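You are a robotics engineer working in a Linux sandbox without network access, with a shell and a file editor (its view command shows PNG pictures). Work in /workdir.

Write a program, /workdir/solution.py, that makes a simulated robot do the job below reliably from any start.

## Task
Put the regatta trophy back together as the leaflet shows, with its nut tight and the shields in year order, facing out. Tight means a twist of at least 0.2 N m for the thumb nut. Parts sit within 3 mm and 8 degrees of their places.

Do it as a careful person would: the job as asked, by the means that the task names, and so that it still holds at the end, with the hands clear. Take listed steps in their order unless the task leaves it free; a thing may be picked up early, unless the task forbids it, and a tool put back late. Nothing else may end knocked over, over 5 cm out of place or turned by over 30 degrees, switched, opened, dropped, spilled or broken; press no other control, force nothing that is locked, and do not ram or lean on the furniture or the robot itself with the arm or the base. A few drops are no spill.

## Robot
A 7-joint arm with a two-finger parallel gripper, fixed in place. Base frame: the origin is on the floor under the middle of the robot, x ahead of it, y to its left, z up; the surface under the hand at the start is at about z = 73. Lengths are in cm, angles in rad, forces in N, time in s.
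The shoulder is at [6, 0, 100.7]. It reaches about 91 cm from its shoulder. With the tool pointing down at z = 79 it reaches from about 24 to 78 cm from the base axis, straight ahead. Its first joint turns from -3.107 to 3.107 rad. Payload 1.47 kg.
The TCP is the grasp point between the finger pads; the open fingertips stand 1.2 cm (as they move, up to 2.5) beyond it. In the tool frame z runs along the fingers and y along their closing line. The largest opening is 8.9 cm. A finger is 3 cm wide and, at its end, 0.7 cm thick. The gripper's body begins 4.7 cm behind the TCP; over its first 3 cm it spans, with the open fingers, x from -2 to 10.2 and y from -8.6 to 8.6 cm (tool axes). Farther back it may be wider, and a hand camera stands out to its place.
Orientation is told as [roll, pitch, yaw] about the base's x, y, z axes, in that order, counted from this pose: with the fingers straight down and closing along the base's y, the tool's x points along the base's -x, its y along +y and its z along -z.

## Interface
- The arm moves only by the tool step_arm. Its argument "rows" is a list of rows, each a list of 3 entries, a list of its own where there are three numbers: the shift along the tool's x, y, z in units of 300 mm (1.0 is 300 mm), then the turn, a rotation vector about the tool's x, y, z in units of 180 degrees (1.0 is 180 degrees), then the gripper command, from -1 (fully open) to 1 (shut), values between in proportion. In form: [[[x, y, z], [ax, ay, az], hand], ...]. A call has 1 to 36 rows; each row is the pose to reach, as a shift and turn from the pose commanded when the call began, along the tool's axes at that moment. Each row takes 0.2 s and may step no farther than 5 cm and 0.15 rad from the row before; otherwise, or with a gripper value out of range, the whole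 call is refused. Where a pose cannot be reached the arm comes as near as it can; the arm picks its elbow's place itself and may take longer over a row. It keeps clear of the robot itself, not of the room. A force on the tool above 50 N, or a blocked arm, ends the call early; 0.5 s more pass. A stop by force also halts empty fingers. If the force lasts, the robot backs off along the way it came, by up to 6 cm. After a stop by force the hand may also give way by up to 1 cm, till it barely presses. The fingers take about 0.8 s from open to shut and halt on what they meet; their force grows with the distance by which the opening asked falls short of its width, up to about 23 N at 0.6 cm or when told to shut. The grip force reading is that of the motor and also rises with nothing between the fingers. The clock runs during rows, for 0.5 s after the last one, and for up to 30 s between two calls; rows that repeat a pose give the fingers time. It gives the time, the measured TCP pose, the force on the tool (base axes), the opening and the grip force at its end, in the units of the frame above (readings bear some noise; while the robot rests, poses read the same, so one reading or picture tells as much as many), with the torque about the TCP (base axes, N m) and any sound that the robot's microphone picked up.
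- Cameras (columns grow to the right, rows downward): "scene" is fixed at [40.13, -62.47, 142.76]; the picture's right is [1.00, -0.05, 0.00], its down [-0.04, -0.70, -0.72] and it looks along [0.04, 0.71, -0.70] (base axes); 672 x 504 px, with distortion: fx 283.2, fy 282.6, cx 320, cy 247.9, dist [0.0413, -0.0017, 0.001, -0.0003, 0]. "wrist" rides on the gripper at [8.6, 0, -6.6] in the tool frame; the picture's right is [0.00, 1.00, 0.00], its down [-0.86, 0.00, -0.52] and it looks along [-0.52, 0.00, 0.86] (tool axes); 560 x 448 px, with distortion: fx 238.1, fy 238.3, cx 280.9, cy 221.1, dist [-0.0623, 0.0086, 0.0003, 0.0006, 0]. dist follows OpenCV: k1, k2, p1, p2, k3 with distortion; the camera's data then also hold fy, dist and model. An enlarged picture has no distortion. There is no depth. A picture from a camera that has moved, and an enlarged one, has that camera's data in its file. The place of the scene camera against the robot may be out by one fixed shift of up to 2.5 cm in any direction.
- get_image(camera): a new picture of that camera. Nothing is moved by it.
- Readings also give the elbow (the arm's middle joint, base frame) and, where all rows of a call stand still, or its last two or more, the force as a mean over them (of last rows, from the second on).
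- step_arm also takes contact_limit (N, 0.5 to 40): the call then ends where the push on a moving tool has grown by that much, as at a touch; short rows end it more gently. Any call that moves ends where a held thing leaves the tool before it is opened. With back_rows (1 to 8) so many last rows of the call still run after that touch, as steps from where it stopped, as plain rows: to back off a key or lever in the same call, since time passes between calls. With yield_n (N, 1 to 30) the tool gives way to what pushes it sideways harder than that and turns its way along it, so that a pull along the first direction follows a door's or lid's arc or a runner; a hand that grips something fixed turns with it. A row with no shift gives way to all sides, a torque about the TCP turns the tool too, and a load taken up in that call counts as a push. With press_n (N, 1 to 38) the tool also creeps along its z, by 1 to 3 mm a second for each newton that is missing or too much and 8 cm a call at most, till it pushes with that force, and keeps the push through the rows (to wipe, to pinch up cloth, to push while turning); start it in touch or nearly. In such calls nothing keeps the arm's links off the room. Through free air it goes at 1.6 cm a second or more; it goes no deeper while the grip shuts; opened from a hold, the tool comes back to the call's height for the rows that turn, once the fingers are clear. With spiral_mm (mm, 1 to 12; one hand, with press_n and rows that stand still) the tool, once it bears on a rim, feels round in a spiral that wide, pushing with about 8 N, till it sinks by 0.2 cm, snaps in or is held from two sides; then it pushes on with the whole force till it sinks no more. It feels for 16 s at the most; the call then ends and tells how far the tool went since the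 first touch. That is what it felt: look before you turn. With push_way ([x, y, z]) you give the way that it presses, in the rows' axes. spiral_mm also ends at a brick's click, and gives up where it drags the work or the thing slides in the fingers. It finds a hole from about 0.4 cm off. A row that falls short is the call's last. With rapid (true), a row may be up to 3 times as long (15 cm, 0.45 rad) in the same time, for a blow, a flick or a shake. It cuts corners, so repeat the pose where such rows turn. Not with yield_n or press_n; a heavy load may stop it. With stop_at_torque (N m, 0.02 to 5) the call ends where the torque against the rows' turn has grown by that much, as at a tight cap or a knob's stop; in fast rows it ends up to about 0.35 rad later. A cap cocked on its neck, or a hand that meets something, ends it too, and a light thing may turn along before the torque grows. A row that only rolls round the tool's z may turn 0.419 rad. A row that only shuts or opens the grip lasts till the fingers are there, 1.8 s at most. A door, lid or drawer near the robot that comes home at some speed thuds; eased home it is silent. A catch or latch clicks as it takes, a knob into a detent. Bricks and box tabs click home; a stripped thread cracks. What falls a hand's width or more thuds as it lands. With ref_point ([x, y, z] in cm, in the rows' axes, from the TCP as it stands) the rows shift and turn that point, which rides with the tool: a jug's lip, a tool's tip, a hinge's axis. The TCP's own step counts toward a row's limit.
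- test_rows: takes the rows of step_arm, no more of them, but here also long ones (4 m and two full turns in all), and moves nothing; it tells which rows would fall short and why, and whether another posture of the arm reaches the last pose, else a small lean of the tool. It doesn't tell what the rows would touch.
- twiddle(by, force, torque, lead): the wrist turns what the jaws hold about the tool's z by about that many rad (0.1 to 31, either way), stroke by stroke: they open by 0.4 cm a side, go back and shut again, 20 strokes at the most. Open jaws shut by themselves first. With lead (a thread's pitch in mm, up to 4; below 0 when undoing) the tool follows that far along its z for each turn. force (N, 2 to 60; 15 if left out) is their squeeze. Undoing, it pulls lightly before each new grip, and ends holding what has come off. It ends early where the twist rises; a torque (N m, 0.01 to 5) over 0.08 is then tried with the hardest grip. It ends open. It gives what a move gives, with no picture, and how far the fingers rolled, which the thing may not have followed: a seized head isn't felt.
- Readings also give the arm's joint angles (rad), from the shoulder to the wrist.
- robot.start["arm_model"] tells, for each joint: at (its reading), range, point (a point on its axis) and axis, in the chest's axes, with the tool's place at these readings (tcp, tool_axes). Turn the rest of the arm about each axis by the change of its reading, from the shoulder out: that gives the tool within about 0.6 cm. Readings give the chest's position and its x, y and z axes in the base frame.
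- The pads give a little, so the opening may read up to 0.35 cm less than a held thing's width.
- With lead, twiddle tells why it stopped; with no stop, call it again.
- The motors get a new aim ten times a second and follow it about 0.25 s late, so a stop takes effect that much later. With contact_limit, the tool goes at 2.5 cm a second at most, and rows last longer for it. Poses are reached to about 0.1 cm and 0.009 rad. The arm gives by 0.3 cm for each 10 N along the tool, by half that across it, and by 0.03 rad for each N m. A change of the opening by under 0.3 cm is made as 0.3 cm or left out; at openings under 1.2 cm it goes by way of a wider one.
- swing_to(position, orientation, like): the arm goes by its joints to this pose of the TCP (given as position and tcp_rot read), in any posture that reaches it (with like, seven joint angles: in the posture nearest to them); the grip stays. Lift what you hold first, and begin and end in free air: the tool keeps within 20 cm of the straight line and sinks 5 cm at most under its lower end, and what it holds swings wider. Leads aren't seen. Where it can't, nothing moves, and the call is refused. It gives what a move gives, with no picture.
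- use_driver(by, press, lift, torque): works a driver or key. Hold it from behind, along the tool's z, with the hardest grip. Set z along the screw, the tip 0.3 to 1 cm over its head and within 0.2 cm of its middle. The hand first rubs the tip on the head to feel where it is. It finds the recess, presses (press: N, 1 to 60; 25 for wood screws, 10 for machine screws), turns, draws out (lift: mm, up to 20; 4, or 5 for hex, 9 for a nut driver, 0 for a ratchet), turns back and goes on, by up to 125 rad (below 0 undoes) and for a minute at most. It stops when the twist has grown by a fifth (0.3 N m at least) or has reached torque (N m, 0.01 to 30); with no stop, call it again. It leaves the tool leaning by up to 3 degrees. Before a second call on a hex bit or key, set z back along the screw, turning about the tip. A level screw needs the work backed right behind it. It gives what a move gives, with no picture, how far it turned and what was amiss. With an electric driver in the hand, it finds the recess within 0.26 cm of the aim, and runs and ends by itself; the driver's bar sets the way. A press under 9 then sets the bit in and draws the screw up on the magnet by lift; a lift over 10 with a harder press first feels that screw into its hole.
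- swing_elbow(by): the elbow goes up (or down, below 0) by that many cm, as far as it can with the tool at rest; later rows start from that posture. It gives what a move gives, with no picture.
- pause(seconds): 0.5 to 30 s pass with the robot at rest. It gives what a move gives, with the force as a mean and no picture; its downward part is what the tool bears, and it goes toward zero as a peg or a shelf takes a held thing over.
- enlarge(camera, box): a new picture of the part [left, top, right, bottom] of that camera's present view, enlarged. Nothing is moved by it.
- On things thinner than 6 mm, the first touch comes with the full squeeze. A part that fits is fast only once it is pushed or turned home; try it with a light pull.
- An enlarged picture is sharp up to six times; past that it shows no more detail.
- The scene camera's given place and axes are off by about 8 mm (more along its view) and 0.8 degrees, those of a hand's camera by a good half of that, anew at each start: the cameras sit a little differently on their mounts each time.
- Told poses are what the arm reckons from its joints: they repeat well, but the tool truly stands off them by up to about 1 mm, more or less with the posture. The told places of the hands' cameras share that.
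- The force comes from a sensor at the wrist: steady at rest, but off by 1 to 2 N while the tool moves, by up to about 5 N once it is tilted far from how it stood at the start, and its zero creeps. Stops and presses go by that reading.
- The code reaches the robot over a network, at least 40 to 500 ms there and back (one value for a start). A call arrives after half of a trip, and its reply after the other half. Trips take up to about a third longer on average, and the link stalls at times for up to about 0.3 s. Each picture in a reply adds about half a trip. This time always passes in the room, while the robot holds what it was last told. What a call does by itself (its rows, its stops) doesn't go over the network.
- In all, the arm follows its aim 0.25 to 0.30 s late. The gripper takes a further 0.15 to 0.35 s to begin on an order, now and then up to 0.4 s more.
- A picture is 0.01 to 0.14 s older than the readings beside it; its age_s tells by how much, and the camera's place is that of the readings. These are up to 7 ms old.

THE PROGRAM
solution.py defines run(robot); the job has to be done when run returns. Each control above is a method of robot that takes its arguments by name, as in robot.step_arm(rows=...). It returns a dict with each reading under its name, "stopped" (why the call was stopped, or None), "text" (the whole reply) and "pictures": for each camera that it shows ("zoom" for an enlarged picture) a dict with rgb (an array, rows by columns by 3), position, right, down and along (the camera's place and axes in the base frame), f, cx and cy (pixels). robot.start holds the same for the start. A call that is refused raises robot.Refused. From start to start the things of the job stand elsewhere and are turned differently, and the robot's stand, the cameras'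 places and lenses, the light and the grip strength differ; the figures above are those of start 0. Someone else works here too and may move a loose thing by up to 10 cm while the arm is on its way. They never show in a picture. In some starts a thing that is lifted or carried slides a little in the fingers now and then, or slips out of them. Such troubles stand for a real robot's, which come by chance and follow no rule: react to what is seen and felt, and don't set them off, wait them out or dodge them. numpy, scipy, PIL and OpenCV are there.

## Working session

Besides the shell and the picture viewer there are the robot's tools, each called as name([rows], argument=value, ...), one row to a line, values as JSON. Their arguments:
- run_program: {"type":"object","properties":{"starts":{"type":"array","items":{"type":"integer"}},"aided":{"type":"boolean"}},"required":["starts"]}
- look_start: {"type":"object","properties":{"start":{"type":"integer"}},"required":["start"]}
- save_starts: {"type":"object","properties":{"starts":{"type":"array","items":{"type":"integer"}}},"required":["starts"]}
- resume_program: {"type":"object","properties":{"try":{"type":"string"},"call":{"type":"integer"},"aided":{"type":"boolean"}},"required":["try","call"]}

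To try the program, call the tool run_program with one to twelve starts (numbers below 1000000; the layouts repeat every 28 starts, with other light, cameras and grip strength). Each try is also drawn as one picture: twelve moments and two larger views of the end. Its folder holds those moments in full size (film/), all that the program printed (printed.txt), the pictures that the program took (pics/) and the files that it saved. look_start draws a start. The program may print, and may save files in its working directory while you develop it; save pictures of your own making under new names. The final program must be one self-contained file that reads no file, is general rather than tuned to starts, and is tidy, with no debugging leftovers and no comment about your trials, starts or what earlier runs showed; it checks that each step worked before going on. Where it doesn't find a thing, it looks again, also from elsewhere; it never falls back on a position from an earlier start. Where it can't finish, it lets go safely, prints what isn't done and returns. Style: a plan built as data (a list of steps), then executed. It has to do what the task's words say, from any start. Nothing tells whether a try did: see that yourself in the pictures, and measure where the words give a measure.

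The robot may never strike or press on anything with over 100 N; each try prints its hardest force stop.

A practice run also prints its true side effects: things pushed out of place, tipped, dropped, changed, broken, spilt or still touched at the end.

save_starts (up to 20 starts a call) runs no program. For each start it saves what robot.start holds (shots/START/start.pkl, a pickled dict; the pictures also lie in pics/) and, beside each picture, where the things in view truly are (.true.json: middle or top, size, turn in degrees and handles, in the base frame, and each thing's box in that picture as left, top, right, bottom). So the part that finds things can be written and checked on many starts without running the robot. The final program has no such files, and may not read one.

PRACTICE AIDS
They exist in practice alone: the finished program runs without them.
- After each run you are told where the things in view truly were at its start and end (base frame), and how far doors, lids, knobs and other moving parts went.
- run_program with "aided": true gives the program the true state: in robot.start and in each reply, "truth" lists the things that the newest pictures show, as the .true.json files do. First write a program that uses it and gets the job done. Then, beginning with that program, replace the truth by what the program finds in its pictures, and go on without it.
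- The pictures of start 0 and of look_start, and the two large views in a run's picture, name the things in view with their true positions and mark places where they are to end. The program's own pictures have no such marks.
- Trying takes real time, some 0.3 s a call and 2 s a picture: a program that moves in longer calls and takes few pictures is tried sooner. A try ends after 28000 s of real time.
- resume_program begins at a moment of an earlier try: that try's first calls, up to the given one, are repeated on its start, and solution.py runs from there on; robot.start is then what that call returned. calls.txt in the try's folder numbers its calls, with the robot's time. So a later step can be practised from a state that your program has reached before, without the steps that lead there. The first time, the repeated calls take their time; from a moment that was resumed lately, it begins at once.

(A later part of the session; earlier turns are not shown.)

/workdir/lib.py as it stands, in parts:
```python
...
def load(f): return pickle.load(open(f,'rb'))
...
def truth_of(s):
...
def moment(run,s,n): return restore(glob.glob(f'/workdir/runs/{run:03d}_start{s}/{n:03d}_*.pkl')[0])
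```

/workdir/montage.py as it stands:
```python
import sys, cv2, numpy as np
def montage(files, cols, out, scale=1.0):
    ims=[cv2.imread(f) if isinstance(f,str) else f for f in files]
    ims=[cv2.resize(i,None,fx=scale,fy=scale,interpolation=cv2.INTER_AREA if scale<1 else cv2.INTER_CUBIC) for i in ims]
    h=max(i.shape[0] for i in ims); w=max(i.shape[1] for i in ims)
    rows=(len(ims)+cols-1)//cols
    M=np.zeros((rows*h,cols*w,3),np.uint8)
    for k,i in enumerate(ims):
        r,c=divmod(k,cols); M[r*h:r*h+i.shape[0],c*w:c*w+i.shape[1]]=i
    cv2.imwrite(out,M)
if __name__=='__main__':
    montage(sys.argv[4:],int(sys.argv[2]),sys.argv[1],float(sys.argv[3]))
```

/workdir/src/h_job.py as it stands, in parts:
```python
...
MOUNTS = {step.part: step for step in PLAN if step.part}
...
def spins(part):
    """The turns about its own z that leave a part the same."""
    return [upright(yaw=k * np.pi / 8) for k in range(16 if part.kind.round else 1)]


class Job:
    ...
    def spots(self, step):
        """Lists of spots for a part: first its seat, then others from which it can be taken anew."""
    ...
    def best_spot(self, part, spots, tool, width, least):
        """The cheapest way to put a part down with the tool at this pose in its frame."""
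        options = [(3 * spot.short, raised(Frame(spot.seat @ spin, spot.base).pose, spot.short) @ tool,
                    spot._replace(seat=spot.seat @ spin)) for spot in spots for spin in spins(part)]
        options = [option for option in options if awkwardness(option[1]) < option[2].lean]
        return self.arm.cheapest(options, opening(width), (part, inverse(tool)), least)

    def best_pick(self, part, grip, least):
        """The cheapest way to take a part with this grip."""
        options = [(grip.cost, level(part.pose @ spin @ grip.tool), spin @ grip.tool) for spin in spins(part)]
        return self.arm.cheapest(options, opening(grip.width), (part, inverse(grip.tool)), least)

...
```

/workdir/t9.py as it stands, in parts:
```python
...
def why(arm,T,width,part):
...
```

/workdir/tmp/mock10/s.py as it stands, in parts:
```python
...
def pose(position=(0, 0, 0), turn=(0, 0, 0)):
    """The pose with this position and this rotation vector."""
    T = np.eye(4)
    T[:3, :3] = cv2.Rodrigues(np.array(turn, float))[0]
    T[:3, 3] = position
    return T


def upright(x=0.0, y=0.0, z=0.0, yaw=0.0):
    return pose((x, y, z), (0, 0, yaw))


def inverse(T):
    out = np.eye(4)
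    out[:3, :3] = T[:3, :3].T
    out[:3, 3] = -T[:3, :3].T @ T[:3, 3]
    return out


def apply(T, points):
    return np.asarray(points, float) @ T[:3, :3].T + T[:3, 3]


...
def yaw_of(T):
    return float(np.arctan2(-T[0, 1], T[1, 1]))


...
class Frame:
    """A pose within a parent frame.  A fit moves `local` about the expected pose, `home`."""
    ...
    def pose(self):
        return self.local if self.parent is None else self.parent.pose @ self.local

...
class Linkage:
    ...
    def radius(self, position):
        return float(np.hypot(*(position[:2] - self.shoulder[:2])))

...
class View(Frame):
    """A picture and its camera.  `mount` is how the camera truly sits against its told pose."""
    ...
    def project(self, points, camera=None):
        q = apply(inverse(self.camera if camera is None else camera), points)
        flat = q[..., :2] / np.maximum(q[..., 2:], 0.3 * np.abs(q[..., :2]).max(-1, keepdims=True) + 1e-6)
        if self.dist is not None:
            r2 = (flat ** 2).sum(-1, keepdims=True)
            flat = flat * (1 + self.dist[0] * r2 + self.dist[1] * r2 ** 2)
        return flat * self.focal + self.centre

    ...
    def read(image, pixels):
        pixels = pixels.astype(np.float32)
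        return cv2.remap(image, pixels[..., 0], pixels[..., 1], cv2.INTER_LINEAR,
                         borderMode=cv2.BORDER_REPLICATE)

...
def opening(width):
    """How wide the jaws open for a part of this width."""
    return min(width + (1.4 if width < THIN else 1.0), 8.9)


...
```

```bash
cd /workdir && ls runs/018_start3 | head -100; ls runs/018_start3/film; cat mock.py | head -150
```

```text
001_rank_plinth.jpg
001_rank_plinth.pkl
002_rank_leaflet.jpg
002_rank_leaflet.pkl
003_rank_block.jpg
003_rank_block.pkl
004_rank_strip.jpg
004_rank_strip.pkl
005_rank_strip.jpg
005_rank_strip.pkl
006_rank_hull.jpg
006_rank_hull.pkl
007_rank_sea.jpg
007_rank_sea.pkl
008_rank_round.jpg
008_rank_round.pkl
009_rank_round.jpg
009_rank_round.pkl
010_rank_bell.jpg
010_rank_bell.pkl
011_rank_bell.jpg
011_rank_bell.pkl
012_rank_column.jpg
012_rank_column.pkl
013_rank_column.jpg
013_rank_column.pkl
014_rank_thumb.jpg
014_rank_thumb.pkl
015_conf_strip.jpg
015_conf_strip.pkl
016_conf_blue.jpg
016_conf_blue.pkl
017_conf_blue.jpg
017_conf_blue.pkl
018_held_blue.jpg
018_held_blue.pkl
019_conf_plinth.jpg
019_conf_plinth.pkl
020_held_blue.jpg
020_held_blue.pkl
021_conf_plinth.jpg
021_conf_plinth.pkl
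022_conf_blue.jpg
022_conf_blue.pkl
023_conf_white.jpg
023_conf_white.pkl
024_conf_white.jpg
024_conf_white.pkl
025_held_white.jpg
025_held_white.pkl
026_conf_plinth.jpg
026_conf_plinth.pkl
027_held_white.jpg
027_held_white.pkl
028_conf_plinth.jpg
028_conf_plinth.pkl
029_conf_white.jpg
029_conf_white.pkl
030_conf_red.jpg
030_conf_red.pkl
031_conf_red.jpg
031_conf_red.pkl
032_held_red.jpg
032_held_red.pkl
033_conf_plinth.jpg
033_conf_plinth.pkl
034_held_red.jpg
034_held_red.pkl
035_conf_plinth.jpg
035_conf_plinth.pkl
036_conf_red.jpg
036_conf_red.pkl
037_conf_yellow.jpg
037_conf_yellow.pkl
038_conf_yellow.jpg
038_conf_yellow.pkl
039_held_yellow.jpg
039_held_yellow.pkl
040_conf_plinth.jpg
040_conf_plinth.pkl
041_held_yellow.jpg
041_held_yellow.pkl
042_conf_plinth.jpg
042_conf_plinth.pkl
043_conf_yellow.jpg
043_conf_yellow.pkl
044_conf_green.jpg
044_conf_green.pkl
045_conf_green.jpg
045_conf_green.pkl
046_held_green.jpg
046_held_green.pkl
047_conf_plinth.jpg
047_conf_plinth.pkl
048_held_green.jpg
048_held_green.pkl
049_conf_plinth.jpg
049_conf_plinth.pkl
050_conf_green.jpg
050_conf_green.pkl
00_0s.png
01_23s.png
02_63s.png
03_83s.png
04_125s.png
05_158s.png
06_196s.png
07_244s.png
08_303s.png
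09_357s.png
10_442s.png
11_546s.png
"""crude stand-in for the robot: python mock.py layout [name:rest ...] (drops in flight), [move:name]"""
import sys, os
from lib import *
from t7 import setup
COL={'plinth':(70,35,25),'leaflet':(220,215,200),'block':(190,140,80),'strip':(190,140,80),'hull':(225,220,210),'sea disc':(35,110,100),'round tier':(45,40,36),'bell foot':(200,180,155),
 'column':(50,58,105),'thumb nut':(200,143,52),'rudder':(200,143,52),'mainsail':(230,225,210),'jib':(150,30,30),'red shield':(160,47,28),'white shield':(220,183,152),'blue shield':(65,65,105),'yellow shield':(210,142,17),'green shield':(75,103,41)}
FACES={}
def faces(shape):
    if shape not in FACES:
        out=[]
        for pts in shape.corners:
            h=ConvexHull(pts); out.append((pts,h.simplices,h.equations[:,:3]))
        FACES[shape]=out
    return FACES[shape]
MARKS={'plinth':[oblong(4.2*i,-4.5,1.24,0.36,3.4) for i in range(-2,3)],'hull':[oblong(x,0,a,b,2.6) for x,a,b in((-6.0,0.85,0.26),(-2.9,0.76,0.26),(0,0.48,0.48),(7.6,0.85,0.26))],'leaflet':[apply(SHEET,oblong(12.6,4.75,6.5,3.4,0))]}
class Mock(FakeRobot):
    def __init__(s,layout,events=(),seed=0):
        super().__init__(layout); job,_=setup(layout); s.w=job.things; s.L=job.arm.linkage; s.T=job.arm.hand.pose; s.q=job.arm.angles; s.width=8.89; s.held=None; s.t=0
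        s.rng=np.random.default_rng(seed); s.on_tool=job.eye.on_tool; s.err=pose((0.3,-0.3,0.5),(0.005,-0.004,0.006)); s.events=list(events); s.hand=Frame(s.T); s.pic0=s.start['pictures']['wrist']
        for sh,slot in zip(job.scout.shields,s.rng.permutation(5)): sh.put(STRIP_SLOTS[slot]@(HALF_TURN if s.rng.random()<0.5 else np.eye(4)),s.w['strip'])
    def rep(s,stopped=None):
        s.hand.put(s.T); s.t+=1
        return dict(clock=s.t,position=list(s.T[:3,3].round(2)),tcp_rot=list(Rotation.from_matrix((s.T@DOWNWARD)[:3,:3]).as_euler('xyz')),width=s.width,stopped=stopped,text='',ft_force=[0,0,0],**{'joint angles':list(s.q)})
    def go(s,T):
        s.T=T; s.hand.put(T); q=s.L.solve(T,s.q[2],s.q); s.q=s.q if q is None else q
    def swing_to(s,position,orientation,like):
        T=pose(position); T[:3,:3]=Rotation.from_euler('xyz',orientation).as_matrix(); s.q=np.array(like); s.go(T@DOWNWARD)
        for e in s.events[:1]:
            if e[0]=='move' and np.linalg.norm(s.w[e[1]].middle-s.T[:3,3])<e[2]:
                t=s.w[e[1]]; t.put(pose((*e[3],0))@t.pose); s.events.pop(0); print('## moved',e)
            if e[0]=='drop' and s.held and s.held.name==e[1]:
                p=s.held; s.held=None; s.width=0; s.events.pop(0); rest=p.kind.rests[e[2]]
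                for _ in range(500):
                    T=upright(*(s.T[:2,3]+s.rng.uniform(-9,9,2)),TABLE,s.rng.uniform(0,6.3))@rest
                    if all(distance_between(o.shape,o.pose,p.shape,T,2)>0.3 for o in s.w.values() if o is not p) and not any(o.shape.hides(T[None,:3,3],T[:3,3]+50*UP).any() for o in []): break
                p.put(T); print('## dropped',e,T[:3,3]); return s.rep('the held thing left the tool')
        return s.rep()
    def low(s):
        pts=[apply(s.T,fingers(round(s.width,1)).vertices)]+([s.held.corners] if s.held else []); z=np.vstack(pts)[:,2].min()-TABLE
        if s.held and s.held.name=='thumb nut' and np.linalg.norm(s.held.pose[:2,3]-apply(s.w['plinth'].pose,(0,0.7,0))[:2])<1: z=s.held.pose[2,3]-TABLE-13.9
        return z
    def step_arm(s,rows,contact_limit=None,**k):
        assert 1<=len(rows)<=36; T0=s.T; prev=np.zeros(6)
        for sh,tu,g in rows:
            cur=np.r_[np.array(sh)*30,np.array(tu)*np.pi]; assert np.linalg.norm((cur-prev)[:3])<=5 and np.linalg.norm((cur-prev)[3:])<=0.15 and -1<=g<=1; prev=cur
        s.go(T0@pose(cur[:3],cur[3:])); stopped=None
        if s.low()<-0.03 and cur.any(): stopped='force'; s.go(raised(s.T,-s.low()))
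        want=0.07+4.44*(1-g)
        if g==1 and not s.held:
            best=None
            for p in s.w.values():
                if not p.kind.grips: continue
                q=np.vstack([p.shape.points*f+p.shape.corners[-1].mean(0)*(1-f) for f in (1,0.8,0.6,0.4)]); q=apply(inverse(s.T)@p.pose,q); tip=fingertips(max(s.width-1.4,0.3))
                q=q[(abs(q[:,0])<1.6)&(abs(q[:,1])<s.width/2+0.1)&(q[:,2]<tip)&(q[:,2]>tip-3.9)]
                if len(q) and (best is None or len(q)>len(best[1])): best=p,q
            s.width=0
            if best: s.held=best[0]; s.width=round(float(np.ptp(best[1][:,1])),2); s.held.put(pose((0,-(best[1][:,1].max()+best[1][:,1].min())/2,0))@inverse(s.T)@s.held.pose,s.hand)
        elif g<1:
            s.width=min(want,8.89)
            if s.held: s.release()
        return s.rep(stopped)
    def release(s):
        p,s.held=s.held,None; T=p.pose; p.put(T)
        seats=[(s.w[st.base],st.seat) for st in PLAN if st.part==p.name or 'shield' in p.name and 'shield' in (st.part or '')]+[(s.w['strip'],x) for x in STRIP_SLOTS]+[(s.w['block'],x[1]) for x in RIG.values()]
        for b,seat in seats:
            D=inverse(b.pose@seat)@T
            if np.hypot(*D[:2,3])<0.4 and abs(D[2,3])<3 and D[2,2]>0.98:
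                print('## seated',p.name,D[:3,3].round(2)); p.put(seat@(HALF_TURN if D[0,0]<0 else np.eye(4)),b); return
        print('## put down',p.name,T[:3,3].round(1),T[2,:3].round(2),round(p.corners[:,2].min()-TABLE,2))
    def twiddle(s,**k):
        if not s.held: s.step_arm([[[0,0,0],[0,0,0],1]])
        s.release(); s.width=3.3; return s.rep('the twist at the wrist rose to the torque asked for')
    def render(s,f,cx,cy):
        told=s.T@s.on_tool; cam=told@s.err; back=inverse(cam); im=np.zeros((896,1120,3),np.uint8); im[:]=(130,90,55); items=[]; light=unit(np.array([0.3,0.5,0.8]))
        def px(P):
            q=apply(back,P); return (((q[...,:2]/np.maximum(q[...,2:],0.5)*f+(cx,cy))*2+0.5).clip(-2e4,2e4)*16).round().astype(np.int32)
        for name,shape,T,col in [(t.name,t.shape,t.pose,COL[t.name]) for t in s.w.values()]+[('f',fingers(round(s.width,1)),s.T,(25,25,25))]:
            for k,(pts,simp,nor) in enumerate(faces(shape)):
                P=apply(T,pts); key=P[:,2].min()+0.01*P[:,2].max()
                if name=='plinth' and k: key=P[:,2].min()-0.1
                if 'shield' in name or name in RIG: key=T[2,3]+0.1-(2 if P[:,2].max()<T[2,3]+0.05 and s.w[name] is not s.held and T[2,2]>0.9 else 0)*5
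                if name=='f': key=300
                items.append((key,name,k,P,simp,nor@T[:3,:3].T,col,T))
        for _,name,k,P,simp,nor,col,T in sorted(items,key=lambda i:i[0]):
            if apply(back,P)[:,2].max()<1: continue
            Q=px(P)
            for tri,n in zip(simp,nor):
                if n@(cam[:3,3]-P[tri[0]])>0: cv2.fillConvexPoly(im,Q[tri],[c*(0.62+0.38*n@light) for c in col],cv2.LINE_8,4)
            if k==0:
                kind=s.w[name].kind if name!='f' else None; marks=MARKS.get(name,[])
                if kind and kind.round:
                    top=kind.shape.vertices[:,2].max(); e=apply(inverse(T),cam[:3,3])[2]; marks=[circle(0.33 if 'nut' in name else 0.62,top if e>top else 0)]
                if 'shield' in name and apply(inverse(T),cam[:3,3])[1]<0: marks=[np.array([(x,-0.2,1.8),(x+0.2,-0.2,1.8),(x+0.2,-0.2,2.5),(x,-0.2,2.5)]) for x in (-0.9,-0.4,0.1,0.6)]
                for m in marks: cv2.fillConvexPoly(im,px(apply(T,m)),(8,8,8) if sum(col)>200 or name=='plinth' else (120,80,50),cv2.LINE_8,4)
        im=cv2.resize(im,(560,448),interpolation=cv2.INTER_AREA)
        return dict(rgb=im,position=told[:3,3],right=told[:3,0],down=told[:3,1],along=told[:3,2],f=f,cx=cx,cy=cy)
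    def get_image(s,camera): p=s.pic0; return dict(stopped=None,text='',pictures={'wrist':s.render(p['f'],p['cx'],p['cy'])})
    def enlarge(s,camera,box):
        p=s.pic0; k=560/(box[2]-box[0]); return dict(stopped=None,text='',pictures={'zoom':s.render(p['f']*k,(p['cx']-box[0])*k,(p['cy']-box[1])*k)})
if __name__=='__main__':
    g={}; src=''.join(open(f).read() for f in sorted(glob.glob('/workdir/src/[a-z]_*.py')))+open('/workdir/dev_log.py').read()
    layout=int(sys.argv[1]); ev=eval(sys.argv[2]) if len(sys.argv)>2 else []; m=Mock(layout,ev)
    d=f'/workdir/tmp/mock{layout}'; os.system(f'rm -rf {d}; mkdir -p {d}'); os.chdir(d); open('s.py','w').write(src); exec(compile(src,d+'/s.py','exec'),g)
    g['run'](m)
    for st in MOUNTS.values():
        p=m.w[st.part]
        if p.parent is not m.w[st.base] or not (p.kind.round or gap_between(p.local,st.seat)[1]<0.1): print('## WRONG',st.part)
```

```bash
cd /workdir && ls runs/018_start3 | tail -32 | grep pkl; cat > t18.py <<'E'
from t9 import *
run,s,n,name=int(sys.argv[1]),int(sys.argv[2]),int(sys.argv[3]),sys.argv[4]
job,views=moment(run,s,n)
part=job.things[name]; step=MOUNTS[name]
print(part.pose[:3,3], job.arm.linkage.radius(part.pose[:3,3]), 'in leaflet', apply(inverse(job.things['leaflet'].pose),part.pose[:3,3]))
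for t in job.arm.things: print(t.name, t.pose[:3,3].round(1), round(np.degrees(yaw_of(t.pose))))
for g in part.kind.grips:
    if g.cost>0: continue
    c,st,tool=job.best_pick(part,g,0.2); c2,_,_=job.best_pick(part,g,-0.05)
    sp=next(job.spots(step))
    print('lean',round(np.degrees(np.arcsin(g.tool[0,2]))),'pick',c,c2,'place',job.best_spot(part,sp,g.tool,g.width,0.2)[0],job.best_spot(part,sp,g.tool,g.width,-0.05)[0])
g=part.kind.grips[0]
for sp in spins(part): print(why(job.arm,part.pose@sp@g.tool,opening(g.width),part))
E
python t18.py 18 3 61 "bell foot"
```

```text
050_conf_green.pkl
051_conf_plinth.pkl
052_MISS_round.pkl
053_rank_round.pkl
054_rank_round.pkl
055_conf_round.pkl
056_conf_round.pkl
057_held_round.pkl
058_conf_plinth.pkl
059_held_round.pkl
060_conf_plinth.pkl
061_conf_round.pkl
062_conf_plinth.pkl
[16.532 70.711 73.115] 71.49145619668894 in leaflet [-50.502 -20.254   0.019]
plinth [43.6 38.6 73.1] -49
leaflet [65.3 46.7 73.1] -48
block [59.8 19.7 73. ] -43
rudder [58.8 16.6 77.4] -43
mainsail [55.9 27.4 77.4] -43
jib [67.7 16.4 77.4] -43
strip [45.7 12.4 73.1] -38
red shield [34.7 42.  76.5] -49
white shield [37.5 38.8 76.5] -49
blue shield [40.3 35.7 76.5] -48
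yellow shield [43.  32.5 76.5] -49
green shield [45.7 29.3 76.5] -49
hull [13.7 35.8 73.1] 128
sea disc [29.7 49.9 73.1] -48
bell foot [16.5 70.7 73.1] -47
column [21.7 62.7 73.1] -47
thumb nut [30.7 23.5 73.1] -48
round tier [44.1 39.1 76.6] 154
lean 0 pick inf inf place inf inf
lean -15 pick inf inf place inf inf
lean -25 pick inf inf place inf inf
lean -35 pick inf inf place 0.9768332887211186 0.9768332887211186
lean -45 pick inf inf place 1.1133441570174591 1.1133441570174591
lean 15 pick inf inf place inf inf
lean 33 pick inf inf place inf 1.272039863961061
G:furniture-0.7 F:furniture-2.9 ease0.40(el0.75 wr1.18 cl-0.7) ease0.38(el0.73 wr1.26 cl-1.8)
G:furniture-0.7 F:furniture-2.9 ease0.40(el0.75 wr1.18 cl-0.7) ease0.38(el0.73 wr1.26 cl-2.1)
G:furniture-0.7 F:furniture-0.4 ease0.40(el0.75 wr1.18 cl-0.7) ease0.38(el0.73 wr1.26 cl-0.2)
G:furniture-0.7 F:furniture-0.5 ease0.40(el0.75 wr1.18 cl-0.7) ease0.38(el0.73 wr1.26 cl-0.2)
G:furniture-0.7 F:furniture0.1 ease0.40(el0.75 wr1.18 cl-0.7) ease0.38(el0.73 wr1.26 cl0.1)
G:furniture-0.7 F:furniture-0.2 ease0.36(el0.71 wr1.31 cl-0.7) ease0.34(el0.69 wr1.38 cl-0.2)
G:furniture-0.7 F:furniture-0.4 ease0.26(el0.71 wr1.31 cl-0.7) ease0.24(el0.69 wr1.38 cl-1.9)
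G:furniture-0.7 F:furniture-0.3 ease0.40(el0.75 wr1.18 cl-0.7) ease0.38(el0.73 wr1.26 cl-2.1)
G:furniture-0.7 F:furniture-2.9 ease0.40(el0.75 wr1.18 cl-0.7) ease0.38(el0.73 wr1.26 cl-1.8)
G:furniture-0.7 F:furniture-2.9 ease0.40(el0.75 wr1.18 cl-0.7) ease0.38(el0.73 wr1.26 cl-2.1)
G:furniture-0.7 F:furniture-0.4 ease0.40(el0.75 wr1.18 cl-0.7) ease0.38(el0.73 wr1.26 cl-0.2)
G:furniture-0.7 F:furniture-0.5 ease0.40(el0.75 wr1.18 cl-0.7) ease0.38(el0.73 wr1.26 cl-0.2)
G:furniture-0.7 F:furniture0.1 ease0.40(el0.75 wr1.18 cl-0.7) ease0.38(el0.73 wr1.26 cl0.1)
G:furniture-0.7 F:furniture-0.2 ease0.40(el0.75 wr1.18 cl-0.7) ease0.38(el0.73 wr1.26 cl-0.9)
G:furniture-0.7 F:furniture-0.4 ease0.40(el0.75 wr1.18 cl-0.7) ease0.38(el0.73 wr1.26 cl-1.9)
G:furniture-0.7 F:furniture-0.3 ease0.40(el0.75 wr1.18 cl-0.7) ease0.38(el0.73 wr1.26 cl-2.1)
```

View /workdir/runs/018_start3/film/10_442s.png

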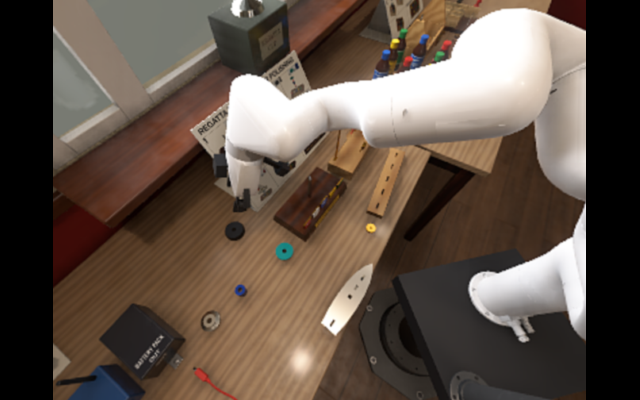

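```bash
cd /workdir && grep -n "MOVED" runs/018_start*/printed.txt | grep -v "nut\|shield" | head -40; cat > t19.py <<'E'
from lib import *
from collections import defaultdict
rows=defaultdict(list)
for s in range(28):
    tr,raw=truth_of(s)
    if 'leaflet' not in tr: print(s,'no leaflet'); continue
    B=inverse(tr['leaflet'])
    for n,v in raw.items():
        for t in v:
            rows[n].append((s,*apply(B,t['centre']).round(1),round(t['yaw']-np.degrees(yaw_of(tr['leaflet'])))%360,t.get('size')))
for n,r in rows.items():
    a=np.array([x[1:4] for x in r]); print(n,len(r),a.min(0),a.max(0),r[0][5])
E
python t19.py
```

```text
runs/018_start1/printed.txt:98:   MOVED round tier [16.7, 68.0, 73.9] [13.5, 66.5, 73.9] 62.0 61.0 0 call 254
runs/018_start1/printed.txt:99:   MOVED round tier [13.5, 66.5, 73.9] [8.1, 63.8, 73.9] 61.0 62.0 0 call 255
runs/018_start10/printed.txt:4:   MOVED red plug [56.0, 22.2, 73.6] [56.0, 33.8, 73.6] -90.0 -90.0 90 call 25
runs/018_start10/printed.txt:5:   MOVED red plug [56.0, 33.8, 73.6] [56.0, 22.2, 73.6] -90.0 -90.0 90 call 26
runs/018_start13/printed.txt:103:   MOVED bell foot [32.2, 78.3, 73.8] [28.2, 75.7, 73.8] -124.0 -124.0 0 call 260
runs/018_start14/printed.txt:250:   MOVED mainsail [57.9, 26.8, 85.2] [60.4, 25.5, 82.7] -33.0 -34.0 26 call 535
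runs/018_start3/printed.txt:98:   MOVED round tier [35.5, 68.8, 73.9] [39.3, 63.3, 73.9] -111.0 -109.0 0 call 247
runs/018_start7/printed.txt:194:   MOVED mainsail [38.5, 39.9, 92.1] [38.8, 39.5, 91.8] -45.0 -45.0 2 call 480
runs/018_start8/printed.txt:111:   MOVED bell foot [52.1, 40.8, 73.8] [52.5, 42.4, 73.8] 137.0 133.0 0 call 260
runs/018_start8/printed.txt:120:   MOVED bell foot [52.5, 42.5, 73.8] [52.9, 43.0, 74.2] 133.0 127.0 10 call 292
runs/018_start8/printed.txt:122:   MOVED bell foot [52.9, 43.0, 74.2] [53.6, 45.2, 73.8] 127.0 135.0 0 call 293
runs/018_start9/printed.txt:4:   MOVED trophy plinth [30.0, 45.7, 80.2] [24.8, 46.6, 80.2] -48.0 -46.0 0 call 29
0 no leafletTraceback (most recent call last):
  File "/workdir/t19.py", line 10, in <module>
    rows[n].append((s,*apply(B,t['centre']).round(1),round(t['yaw']-np.degrees(yaw_of(tr['leaflet'])))%360,t.get('size')))
                                                           ~^^^^^^^
KeyError: 'yaw'
```

```bash
cd /workdir && cat > t19.py <<'E'
from lib import *
from collections import defaultdict
rows=defaultdict(list)
for s in range(28):
    tr,raw=truth_of(s)
    if 'leaflet' not in tr: print(s,'no leaflet'); continue
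    B=inverse(tr['leaflet'])
    for n,v in raw.items():
        for t in v:
            if 'centre' in t: rows[n].append((s,*apply(B,t['centre']).round(1),round(t.get('yaw',0)-np.degrees(yaw_of(tr['leaflet'])))%360,t.get('size')))
for n,r in rows.items():
    a=np.array([x[1:4] for x in r]); print(n,len(r),a.min(0),a.max(0),r[0][5])
for n in rows:
    if 'batt' in n.lower() or 'plug' in n or 'rout' in n: print(n,[(x[0],float(x[1]),float(x[2]),x[4]) for x in rows[n]])
E
python t19.py
```

```text
0 no leaflet
3 no leaflet
4 no leaflet
5 no leaflet
6 no leaflet
16 no leaflet
17 no leaflet
18 no leaflet
20 no leaflet
21 no leaflet
22 no leaflet
25 no leaflet
26 no leaflet
trophy plinth 15 [ -6.  -24.7   7.2] [  5.3 -18.5   7.2] [23.6, 12.6, 14.5]
round tier 15 [-39.4 -41.4   0.9] [  3.  -11.5   0.9] [5.8, 5.8, 1.8]
bell foot 15 [-39.7 -38.3   0.8] [ 0.6 -3.   0.8] [4.6, 4.6, 1.6]
column 15 [-41.8 -45.1   1.3] [-5.  -3.1  1.3] [2.6, 2.6, 2.6]
sea disc 15 [-43.1 -38.6   0.6] [ -9.6 -18.9   0.6] [5.0, 5.0, 1.2]
boat hull 15 [-39.2 -43.8   1.3] [ -7.7 -33.9   1.3] [20.0, 5.6, 2.6]
mainsail 15 [ 18.4 -23.9  10. ] [ 26.5 -13.4  10. ] [9.0, 0.8, 15.9]
jib sail 15 [ 29.4 -25.2   8.3] [ 37.6 -12.9   8.3] [5.9, 0.8, 12.2]
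rudder 15 [ 21.9 -29.1   3.2] [ 31.4 -19.2   3.2] [4.7, 1.0, 5.6]
year shield 75 [ -2.8 -42.4   3. ] [ 34.  -31.1   3. ] [3.4, 0.4, 4.4]
thumb nut 15 [-40.2 -45.7   0.7] [20.2 -8.6  0.7] [2.7, 2.7, 1.4]
shield strip 9 [ 10.9 -41.2   1. ] [ 22.3 -31.8   1. ] [28.0, 5.0, 2.0]
red lead 8 [-56.1 -37.    0.3] [-54.  -35.5   0.3] None
leaflet 13 [ 0.   0.  13.3] [ 0.   0.  13.3] [42.0, 19.3, 26.5]
beer bottle 10 [ 64.  -34.6   7.9] [ 74.5 -29.1   7.9] [5.4, 5.4, 15.9]
sail block 7 [ 22.1 -26.1   2.2] [ 30.8 -17.1   2.2] [21.0, 9.0, 4.4]
red plug 4 [-50.2 -24.6   0.6] [-50.1 -22.4   0.6] [1.2, 1.2, 5.0]
yellow plug 1 [-69.2 -24.5   0.6] [-69.2 -24.5   0.6] [1.5, 1.3, 5.3]
regatta trophy 3 [26.2 14.4 42.9] [26.9 15.3 42.9] [18.0, 14.0, 39.9]
red plug [(8, -50.2, -24.6, 0), (10, -50.2, -24.6, 0), (11, -50.1, -22.4, 359), (23, -50.2, -24.6, 0)]
yellow plug [(10, -69.2, -24.5, 0)]
```

```bash
cd /workdir && cat montage.py; cat > t20.py <<'E'
from lib import *
ims=[]
for s in range(28):
    st=load(f'/workdir/shots/{s}/start.pkl'); p=st['pictures']['scene']; v=View(p,Frame())
    tr,raw=truth_of(s)
    y=-np.pi/4 if tr['plinth'][1,3]>0 else -np.pi/2
    G=upright(*tr['plinth'][:3,3],y)
    x,yy=np.meshgrid(np.arange(-75,25,0.3),np.arange(30,-32,-0.3))
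    P=apply(G,np.stack([x,yy,0*x],-1))
    im=View.read(v.rgb,v.project(P))[...,::-1].copy()
    im=((im/255.)**0.7*255).astype(np.uint8)
    cv2.putText(im,str(s),(4,16),0,0.6,(0,255,255),1)
    ims.append(im)
cv2.imwrite('tmp/lay.png',np.vstack([np.hstack(ims[i:i+4]) for i in range(0,28,4)]))
E
python t20.py
```

```text
import sys, cv2, numpy as np
def montage(files, cols, out, scale=1.0):
    ims=[cv2.imread(f) if isinstance(f,str) else f for f in files]
    ims=[cv2.resize(i,None,fx=scale,fy=scale,interpolation=cv2.INTER_AREA if scale<1 else cv2.INTER_CUBIC) for i in ims]
    h=max(i.shape[0] for i in ims); w=max(i.shape[1] for i in ims)
    rows=(len(ims)+cols-1)//cols
    M=np.zeros((rows*h,cols*w,3),np.uint8)
    for k,i in enumerate(ims):
        r,c=divmod(k,cols); M[r*h:r*h+i.shape[0],c*w:c*w+i.shape[1]]=i
    cv2.imwrite(out,M)
if __name__=='__main__':
    montage(sys.argv[4:],int(sys.argv[2]),sys.argv[1],float(sys.argv[3]))
```

View /workdir/tmp/lay.png

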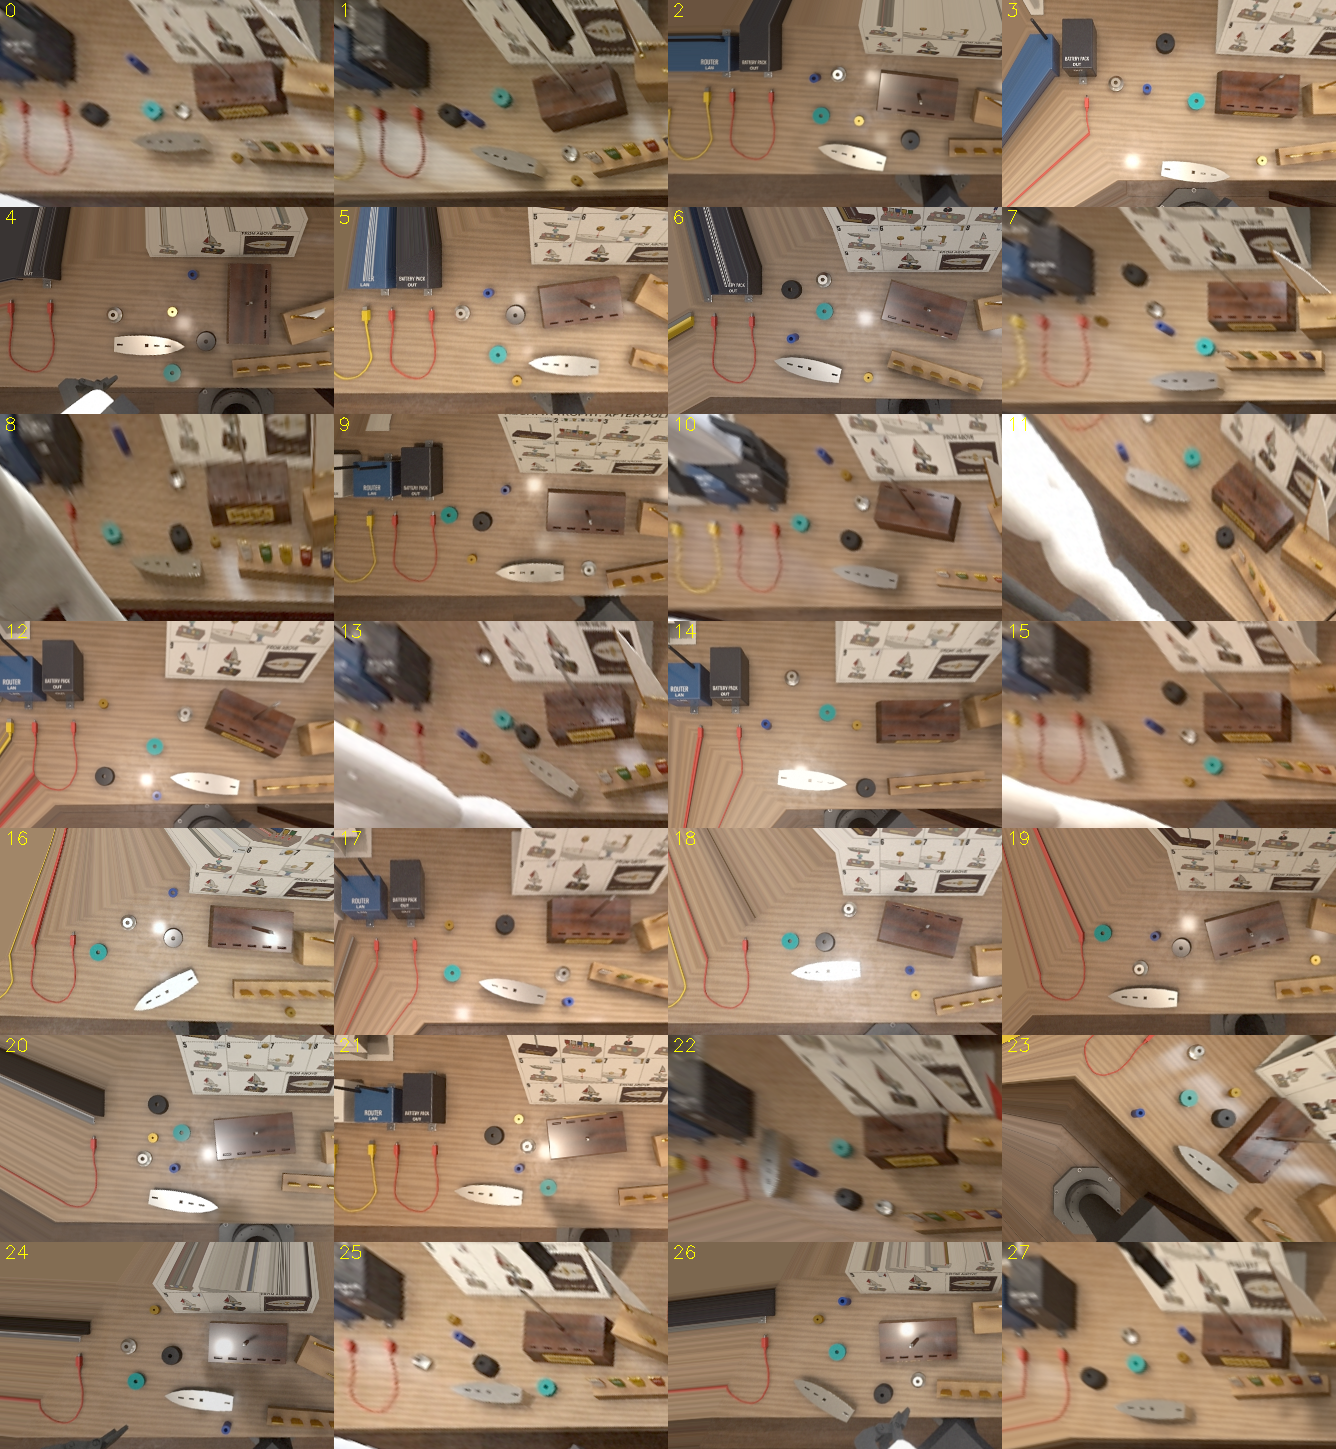

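```bash
cd /workdir && for s in 14 1 2 8; do echo "=== $s"; awk '/^bell foot c/{f=1} /^column c/{f=0} f' runs/018_start$s/printed.txt | cut -c1-190 | head -34; done
```

```text
=== 14
bell foot c 238 t 403.6 cpu 67
  grip w 4.6 lean 35 cost 0.63 rise 4.5 [ 1.4  0.9  0.   1.4 -0.8  0.5  1.3]
  056_conf_bell c 244 [0.91]  true-off [ 0.   0.1 -0.2]
  057_conf_bell c 247 [0.93]  true-off [ 0.   0.1 -0.2]
  058_held_bell c 250 [0.92] [-0.    0.    0.01] [-0.  -0.2  0.1] w4.56 true-off [ 0.   0.1 -0.1]
  spot plinth [0.  0.7 5.2] 1.0 short 0.0 lean 35 cost 0.95 rise 12.0 [ 0.6  0.2  0.   1.9  0.7  1.2 -2.1]
  059_conf_plinth c 256 [0.87]  true-off [ 0.1  0.  -0. ]
    step_arm c 257 [39.46, 37.62, 93.15] [-0.1, -0.2, 0.6] w 0.0  stopped in row 1: the held thing left the tool; the commanded pose is  ['heard: thud']
the bell foot has slipped out of the fingers; trying again
  060_rank_bell c 267 [0.9] [((0.9), 34.3, 44.0, 76.4, (1.0), None), ((0.74), 34.3, 44.0, 78.0, (-1.0), None), ((0.48), 38.1, 30.7, 78.7, (0.0), None)] true-off [0.1 0.1 0. ]
  061_rank_bell c 275 [0.63] [((0.83), 34.4, 44.0, 76.4, (1.0), None), ((0.64), 34.4, 44.0, 78.0, (-1.0), None), ((0.34), 36.8, 46.5, 78.7, (0.0), None)] true-off [0.  0.1 0. ]
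  single_out bell foot True [34.4 44.  76.6] [-0.  0.  1.]
bell foot c 275 t 473.2 cpu 77
  grip w 4.6 lean 35 cost 0.65 rise 4.5 [ 1.2  0.3  0.   2.2 -1.   0.7  2. ]
  062_conf_bell c 282 [0.91]  true-off [ 0.1  0.1 -0.2]
  063_conf_bell c 285 [0.92]  true-off [ 0.1  0.1 -0.2]
  064_held_bell c 288 [0.93] [ 0.03  0.   -0.03] [-0.1 -0.5 -0.3] w4.25 true-off [ 0.1  0.1 -0.2]
  spot plinth [0.  0.7 5.2] 1.0 short 0.0 lean 35 cost 0.84 rise 12.0 [ 0.6  0.2  0.   1.9  0.7  1.2 -2.1]
  065_conf_plinth c 294 [0.87]  true-off [ 0.1  0.  -0. ]
  066_held_bell c 297 [0.9] [ 0.02 -0.   -0.03] [-0.1 -0.3 -0.3] w4.25 true-off [-0.   0.1 -0.2]
  067_conf_plinth c 298 [0.9]  true-off [ 0.1  0.  -0. ]
   inserted [-0.04 -0.03  0.19] [-1.0, 0.1, 2.1]
  068_conf_bell c 304 [0.97, 0.85] [ 0.05 -0.    0.14] [-0.2  0.1  0.5] true-off [-0.   0.1 -0.2]
=== 1
bell foot c 304 t 562.0 cpu 72
  grip w 4.6 lean 35 cost 0.65 rise 4.5 [ 1.1  0.1  0.   2.5 -1.2  0.6  2.2]
  063_conf_bell c 312 [0.86]  true-off [ 0.   0.1 -0.2]
  064_conf_bell c 315 [0.91]  true-off [ 0.1  0.1 -0.2]
    step_arm c 317 [32.75, 34.7, 80.71] [-0.3, 0.2, 0.6] w 3.31  stopped in row 6: the held thing left the tool; the commanded pose is  
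the bell foot has slipped out of the fingers; trying again
  065_rank_bell c 327 [0.8] [((0.8), 33.0, 35.0, 73.0, (1.0), None), ((0.67), 33.0, 35.0, 74.6, (-1.0), None), ((0.38), 42.7, 37.7, 78.7, (0.0), None)] true-off [0.2 0.  0. ]
  066_rank_bell c 336 [0.78] [((0.8), 33.1, 35.0, 73.0, (1.0), None), ((0.59), 33.1, 35.0, 74.6, (-1.0), None)] true-off [0.1 0.  0. ]
  single_out bell foot True [33.1 35.  73.1] [-0. -0.  1.]
bell foot c 336 t 629.4 cpu 82
  grip w 4.6 lean 35 cost 0.65 rise 4.5 [ 1.1  0.1  0.   2.5 -1.3  0.6  2.2]
  067_conf_bell c 344 [0.85]  true-off [ 0.1  0.1 -0.2]
  068_conf_bell c 347 [0.9]  true-off [ 0.1  0.  -0.2]
  069_held_bell c 350 [0.93] [ 0.06  0.02 -0.03] [-0.2 -0.1 -0.1] w4.32 true-off [ 0.1  0.  -0.2]
  spot plinth [0.  0.7 5.2] 1.0 short 0.0 lean 35 cost 1.17 rise 12.0 [ 1.   0.3  0.   1.9 -0.8  0.8  1.7]
  070_conf_plinth c 354 [0.81]  true-off [ 0.1  0.1 -0.1]
  071_held_bell c 357 [0.89] [ 0.07  0.02 -0.05] [-0.3  0.1 -0.2] w4.32 true-off [ 0.   0.  -0.2]
  072_conf_plinth c 358 [0.8]  true-off [ 0.2  0.1 -0.1]
   inserted [ 0.06 -0.05  0.27] [-0.6, -0.3, 3.9]
  073_conf_bell c 364 [0.91, 0.83] [ 0.06 -0.09  0.38] [-0.3 -0.2 -0.1] true-off [ 0.1  0.  -0.4]
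  074_conf_bell c 371 [0.88, 0.86] [ 0.03 -0.07  0.13] [-0.1 -0.4 -0.3] true-off [ 0.1  0.  -0.2]
=== 2
bell foot c 256 t 459.4 cpu 66
  grip w 4.6 lean 35 cost 0.64 rise 4.5 [ 1.5  0.8  0.   1.5 -0.9  0.5  1.4]
  058_conf_bell c 262 [0.89]  true-off [ 0.1  0.1 -0.2]
  059_conf_bell c 265 [0.91]  true-off [ 0.1  0.1 -0.2]
    step_arm c 267 [17.79, 70.29, 78.49] [-0.5, -1.1, 1.1] w 2.48  stopped in row 3: the held thing left the tool; the commanded pose is  
the bell foot has slipped out of the fingers; trying again
  060_rank_bell c 277 [0.82] [((0.82), 18.6, 70.8, 73.0, (1.0), None), ((0.54), 5.3, 92.9, 75.3, (0.0), None), ((0.5), 6.6, 90.6, 75.3, (0.0), None)] true-off [0.1 0.1 0. ]
  061_rank_bell c 286 [0.43] [((0.83), 18.6, 70.8, 73.0, (1.0), None), ((0.5), 18.6, 70.7, 74.6, (-1.0), None)] true-off [0.1 0.1 0. ]
  single_out bell foot True [18.6 70.8 73.2] [0. 0. 1.]
bell foot c 286 t 524.1 cpu 74
  grip w 4.6 lean 35 cost 0.64 rise 4.5 [ 1.4  0.8  0.   1.5  0.9  0.4 -1.4]
  062_conf_bell c 293 [0.88]  true-off [ 0.1  0.1 -0.2]
  063_conf_bell c 296 [0.92]  true-off [ 0.1  0.1 -0.2]
  064_held_bell c 299 [0.91] [ 0.05 -0.03 -0.02] [ 0.1 -0.1  0.1] w4.33 true-off [ 0.1  0.  -0.2]
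  spot plinth [0.  0.7 5.2] 1.0 short 0.0 lean 35 cost 1.18 rise 12.0 [ 1.2  0.1  0.   2.1 -0.8  0.7  1.6]
  065_conf_plinth c 304 [0.82]  true-off [ 0.1  0.1 -0.1]
  066_held_bell c 307 [0.92] [ 0.06 -0.03 -0.03] [ 0.  -0.  -0.1] w4.33 true-off [ 0.1  0.  -0.3]
  067_conf_plinth c 308 [0.81]  true-off [ 0.1  0.1 -0.1]
   inserted [-0.07 -0.05  0.23] [0.0, -3.6, 4.5]
  068_conf_bell c 314 [0.94, 0.83] [-0.1  -0.02  0.27] [ 0.4  0.3 -0. ] true-off [ 0.1  0.1 -0.3]
  069_conf_bell c 321 [0.85, 0.84] [-0.1  -0.04  0.11] [0.1 0.5 0. ] true-off [ 0.1  0.1 -0.2]
=== 8
bell foot c 248 t 433.5 cpu 62
  grip w 4.6 lean 35 cost 0.65 rise 4.5 [ 0.6  0.6  0.   1.9  1.   0.6 -1.8]
  057_conf_bell c 256 [0.93]  true-off [-0.  -0.  -0.2]
  058_conf_bell c 259 [0.93]  true-off [-0.  -0.  -0.2]
   MOVED bell foot [52.1, 40.8, 73.8] [52.5, 42.4, 73.8] 137.0 133.0 0 call 260
the bell foot is not between the fingers; trying again
  059_rank_bell c 271 [0.85] [((0.85), 52.6, 42.5, 73.0, (1.0), None), ((0.75), 52.6, 42.5, 74.6, (-1.0), None), ((0.54), 59.2, 32.3, 78.9, (0.0), None)] true-off [-0.1 -0.   0. ]
  060_rank_bell c 280 [0.81] [((0.88), 52.5, 42.5, 73.0, (1.0), None), ((0.62), 52.5, 42.5, 74.6, (-1.0), None)] true-off [-0. -0.  0.]
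  single_out bell foot True [52.5 42.5 73.1] [-0.  0.  1.]
bell foot c 280 t 495.7 cpu 69
  grip w 4.6 lean 35 cost 0.65 rise 4.5 [ 0.8  0.6  0.   1.9 -1.1  0.5  1.7]
  061_conf_bell c 288 [0.93]  true-off [ 0.  -0.  -0.2]
  062_conf_bell c 291 [0.91]  true-off [-0.  -0.  -0.2]
   MOVED bell foot [52.5, 42.5, 73.8] [52.9, 43.0, 74.2] 133.0 127.0 10 call 292
the bell foot is not between the fingers; trying again
   MOVED bell foot [52.9, 43.0, 74.2] [53.6, 45.2, 73.8] 127.0 135.0 0 call 293
  063_rank_bell c 303 [0.86] [((0.86), 53.6, 45.2, 73.0, (1.0), None), ((0.73), 53.6, 45.2, 74.6, (-1.0), None), ((0.56), 59.5, 32.3, 78.9, (0.0), None)] true-off [-0. -0.  0.]
  064_rank_bell c 312 [0.79] [((0.9), 53.6, 45.2, 73.0, (1.0), None), ((0.62), 53.6, 45.2, 74.6, (-1.0), None)] true-off [ 0. -0.  0.]
  single_out bell foot True [53.6 45.2 73.2] [-0.  0.  1.]
bell foot c 312 t 555.0 cpu 76
  grip w 4.6 lean 35 cost 0.64 rise 4.5 [ 0.8  0.6  0.   1.8 -1.   0.5  1.7]
  065_conf_bell c 320 [0.91]  true-off [ 0.1 -0.  -0.2]
  066_conf_bell c 323 [0.91]  true-off [ 0.  -0.  -0.2]
  067_held_bell c 326 [0.96] [-0.01  0.01 -0.12] [-0.1 -0.1 -0.1] w4.59 true-off [-0.  -0.  -0.3]
  spot plinth [0.  0.7 5.2] 1.0 short 0.0 lean 35 cost 0.93 rise 12.0 [ 0.6  0.4  0.   1.7 -0.7  1.   1.7]
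  068_conf_plinth c 330 [0.83]  true-off [-0.  -0.1 -0.1]
  069_held_bell c 333 [0.95] [-0.01  0.01 -0.11] [-0.1 -0.3 -0.1] w4.59 true-off [-0.  -0.1 -0.2]
  070_conf_plinth c 334 [0.83]  true-off [ 0.  -0.1 -0.1]
    step_arm c 337 [63.56, 22.91, 82.6] [-10.6, -2.9, 6.7] w 2.27  stopped in row 33: the force on the tool changed by as much as was ask 
the bell foot has slipped out of the fingers; trying again
  071_rank_bell c 347 [0.88, 0.76] [((0.93), 64.0, 22.6, 78.3, (1.0), 'plinth'), ((0.47), 72.8, 6.5, 79.0, (-1.0), None), ((0.45), 72.3, 7.4, 79.7, (0.0), None)] true-off [-0.  -0.  -0.1]
  072_rank_bell c 355 [0.86, 0.72] [((0.91), 64.0, 22.5, 78.4, (1.0), 'plinth'), ((-0.24), 63.9, 22.6, 80.4, (1.0), 'plinth')] true-off [-0.  -0.  -0.2]
  single_out bell foot True [64.  22.5 78.3] [-0.01  0.    1.  ]
```

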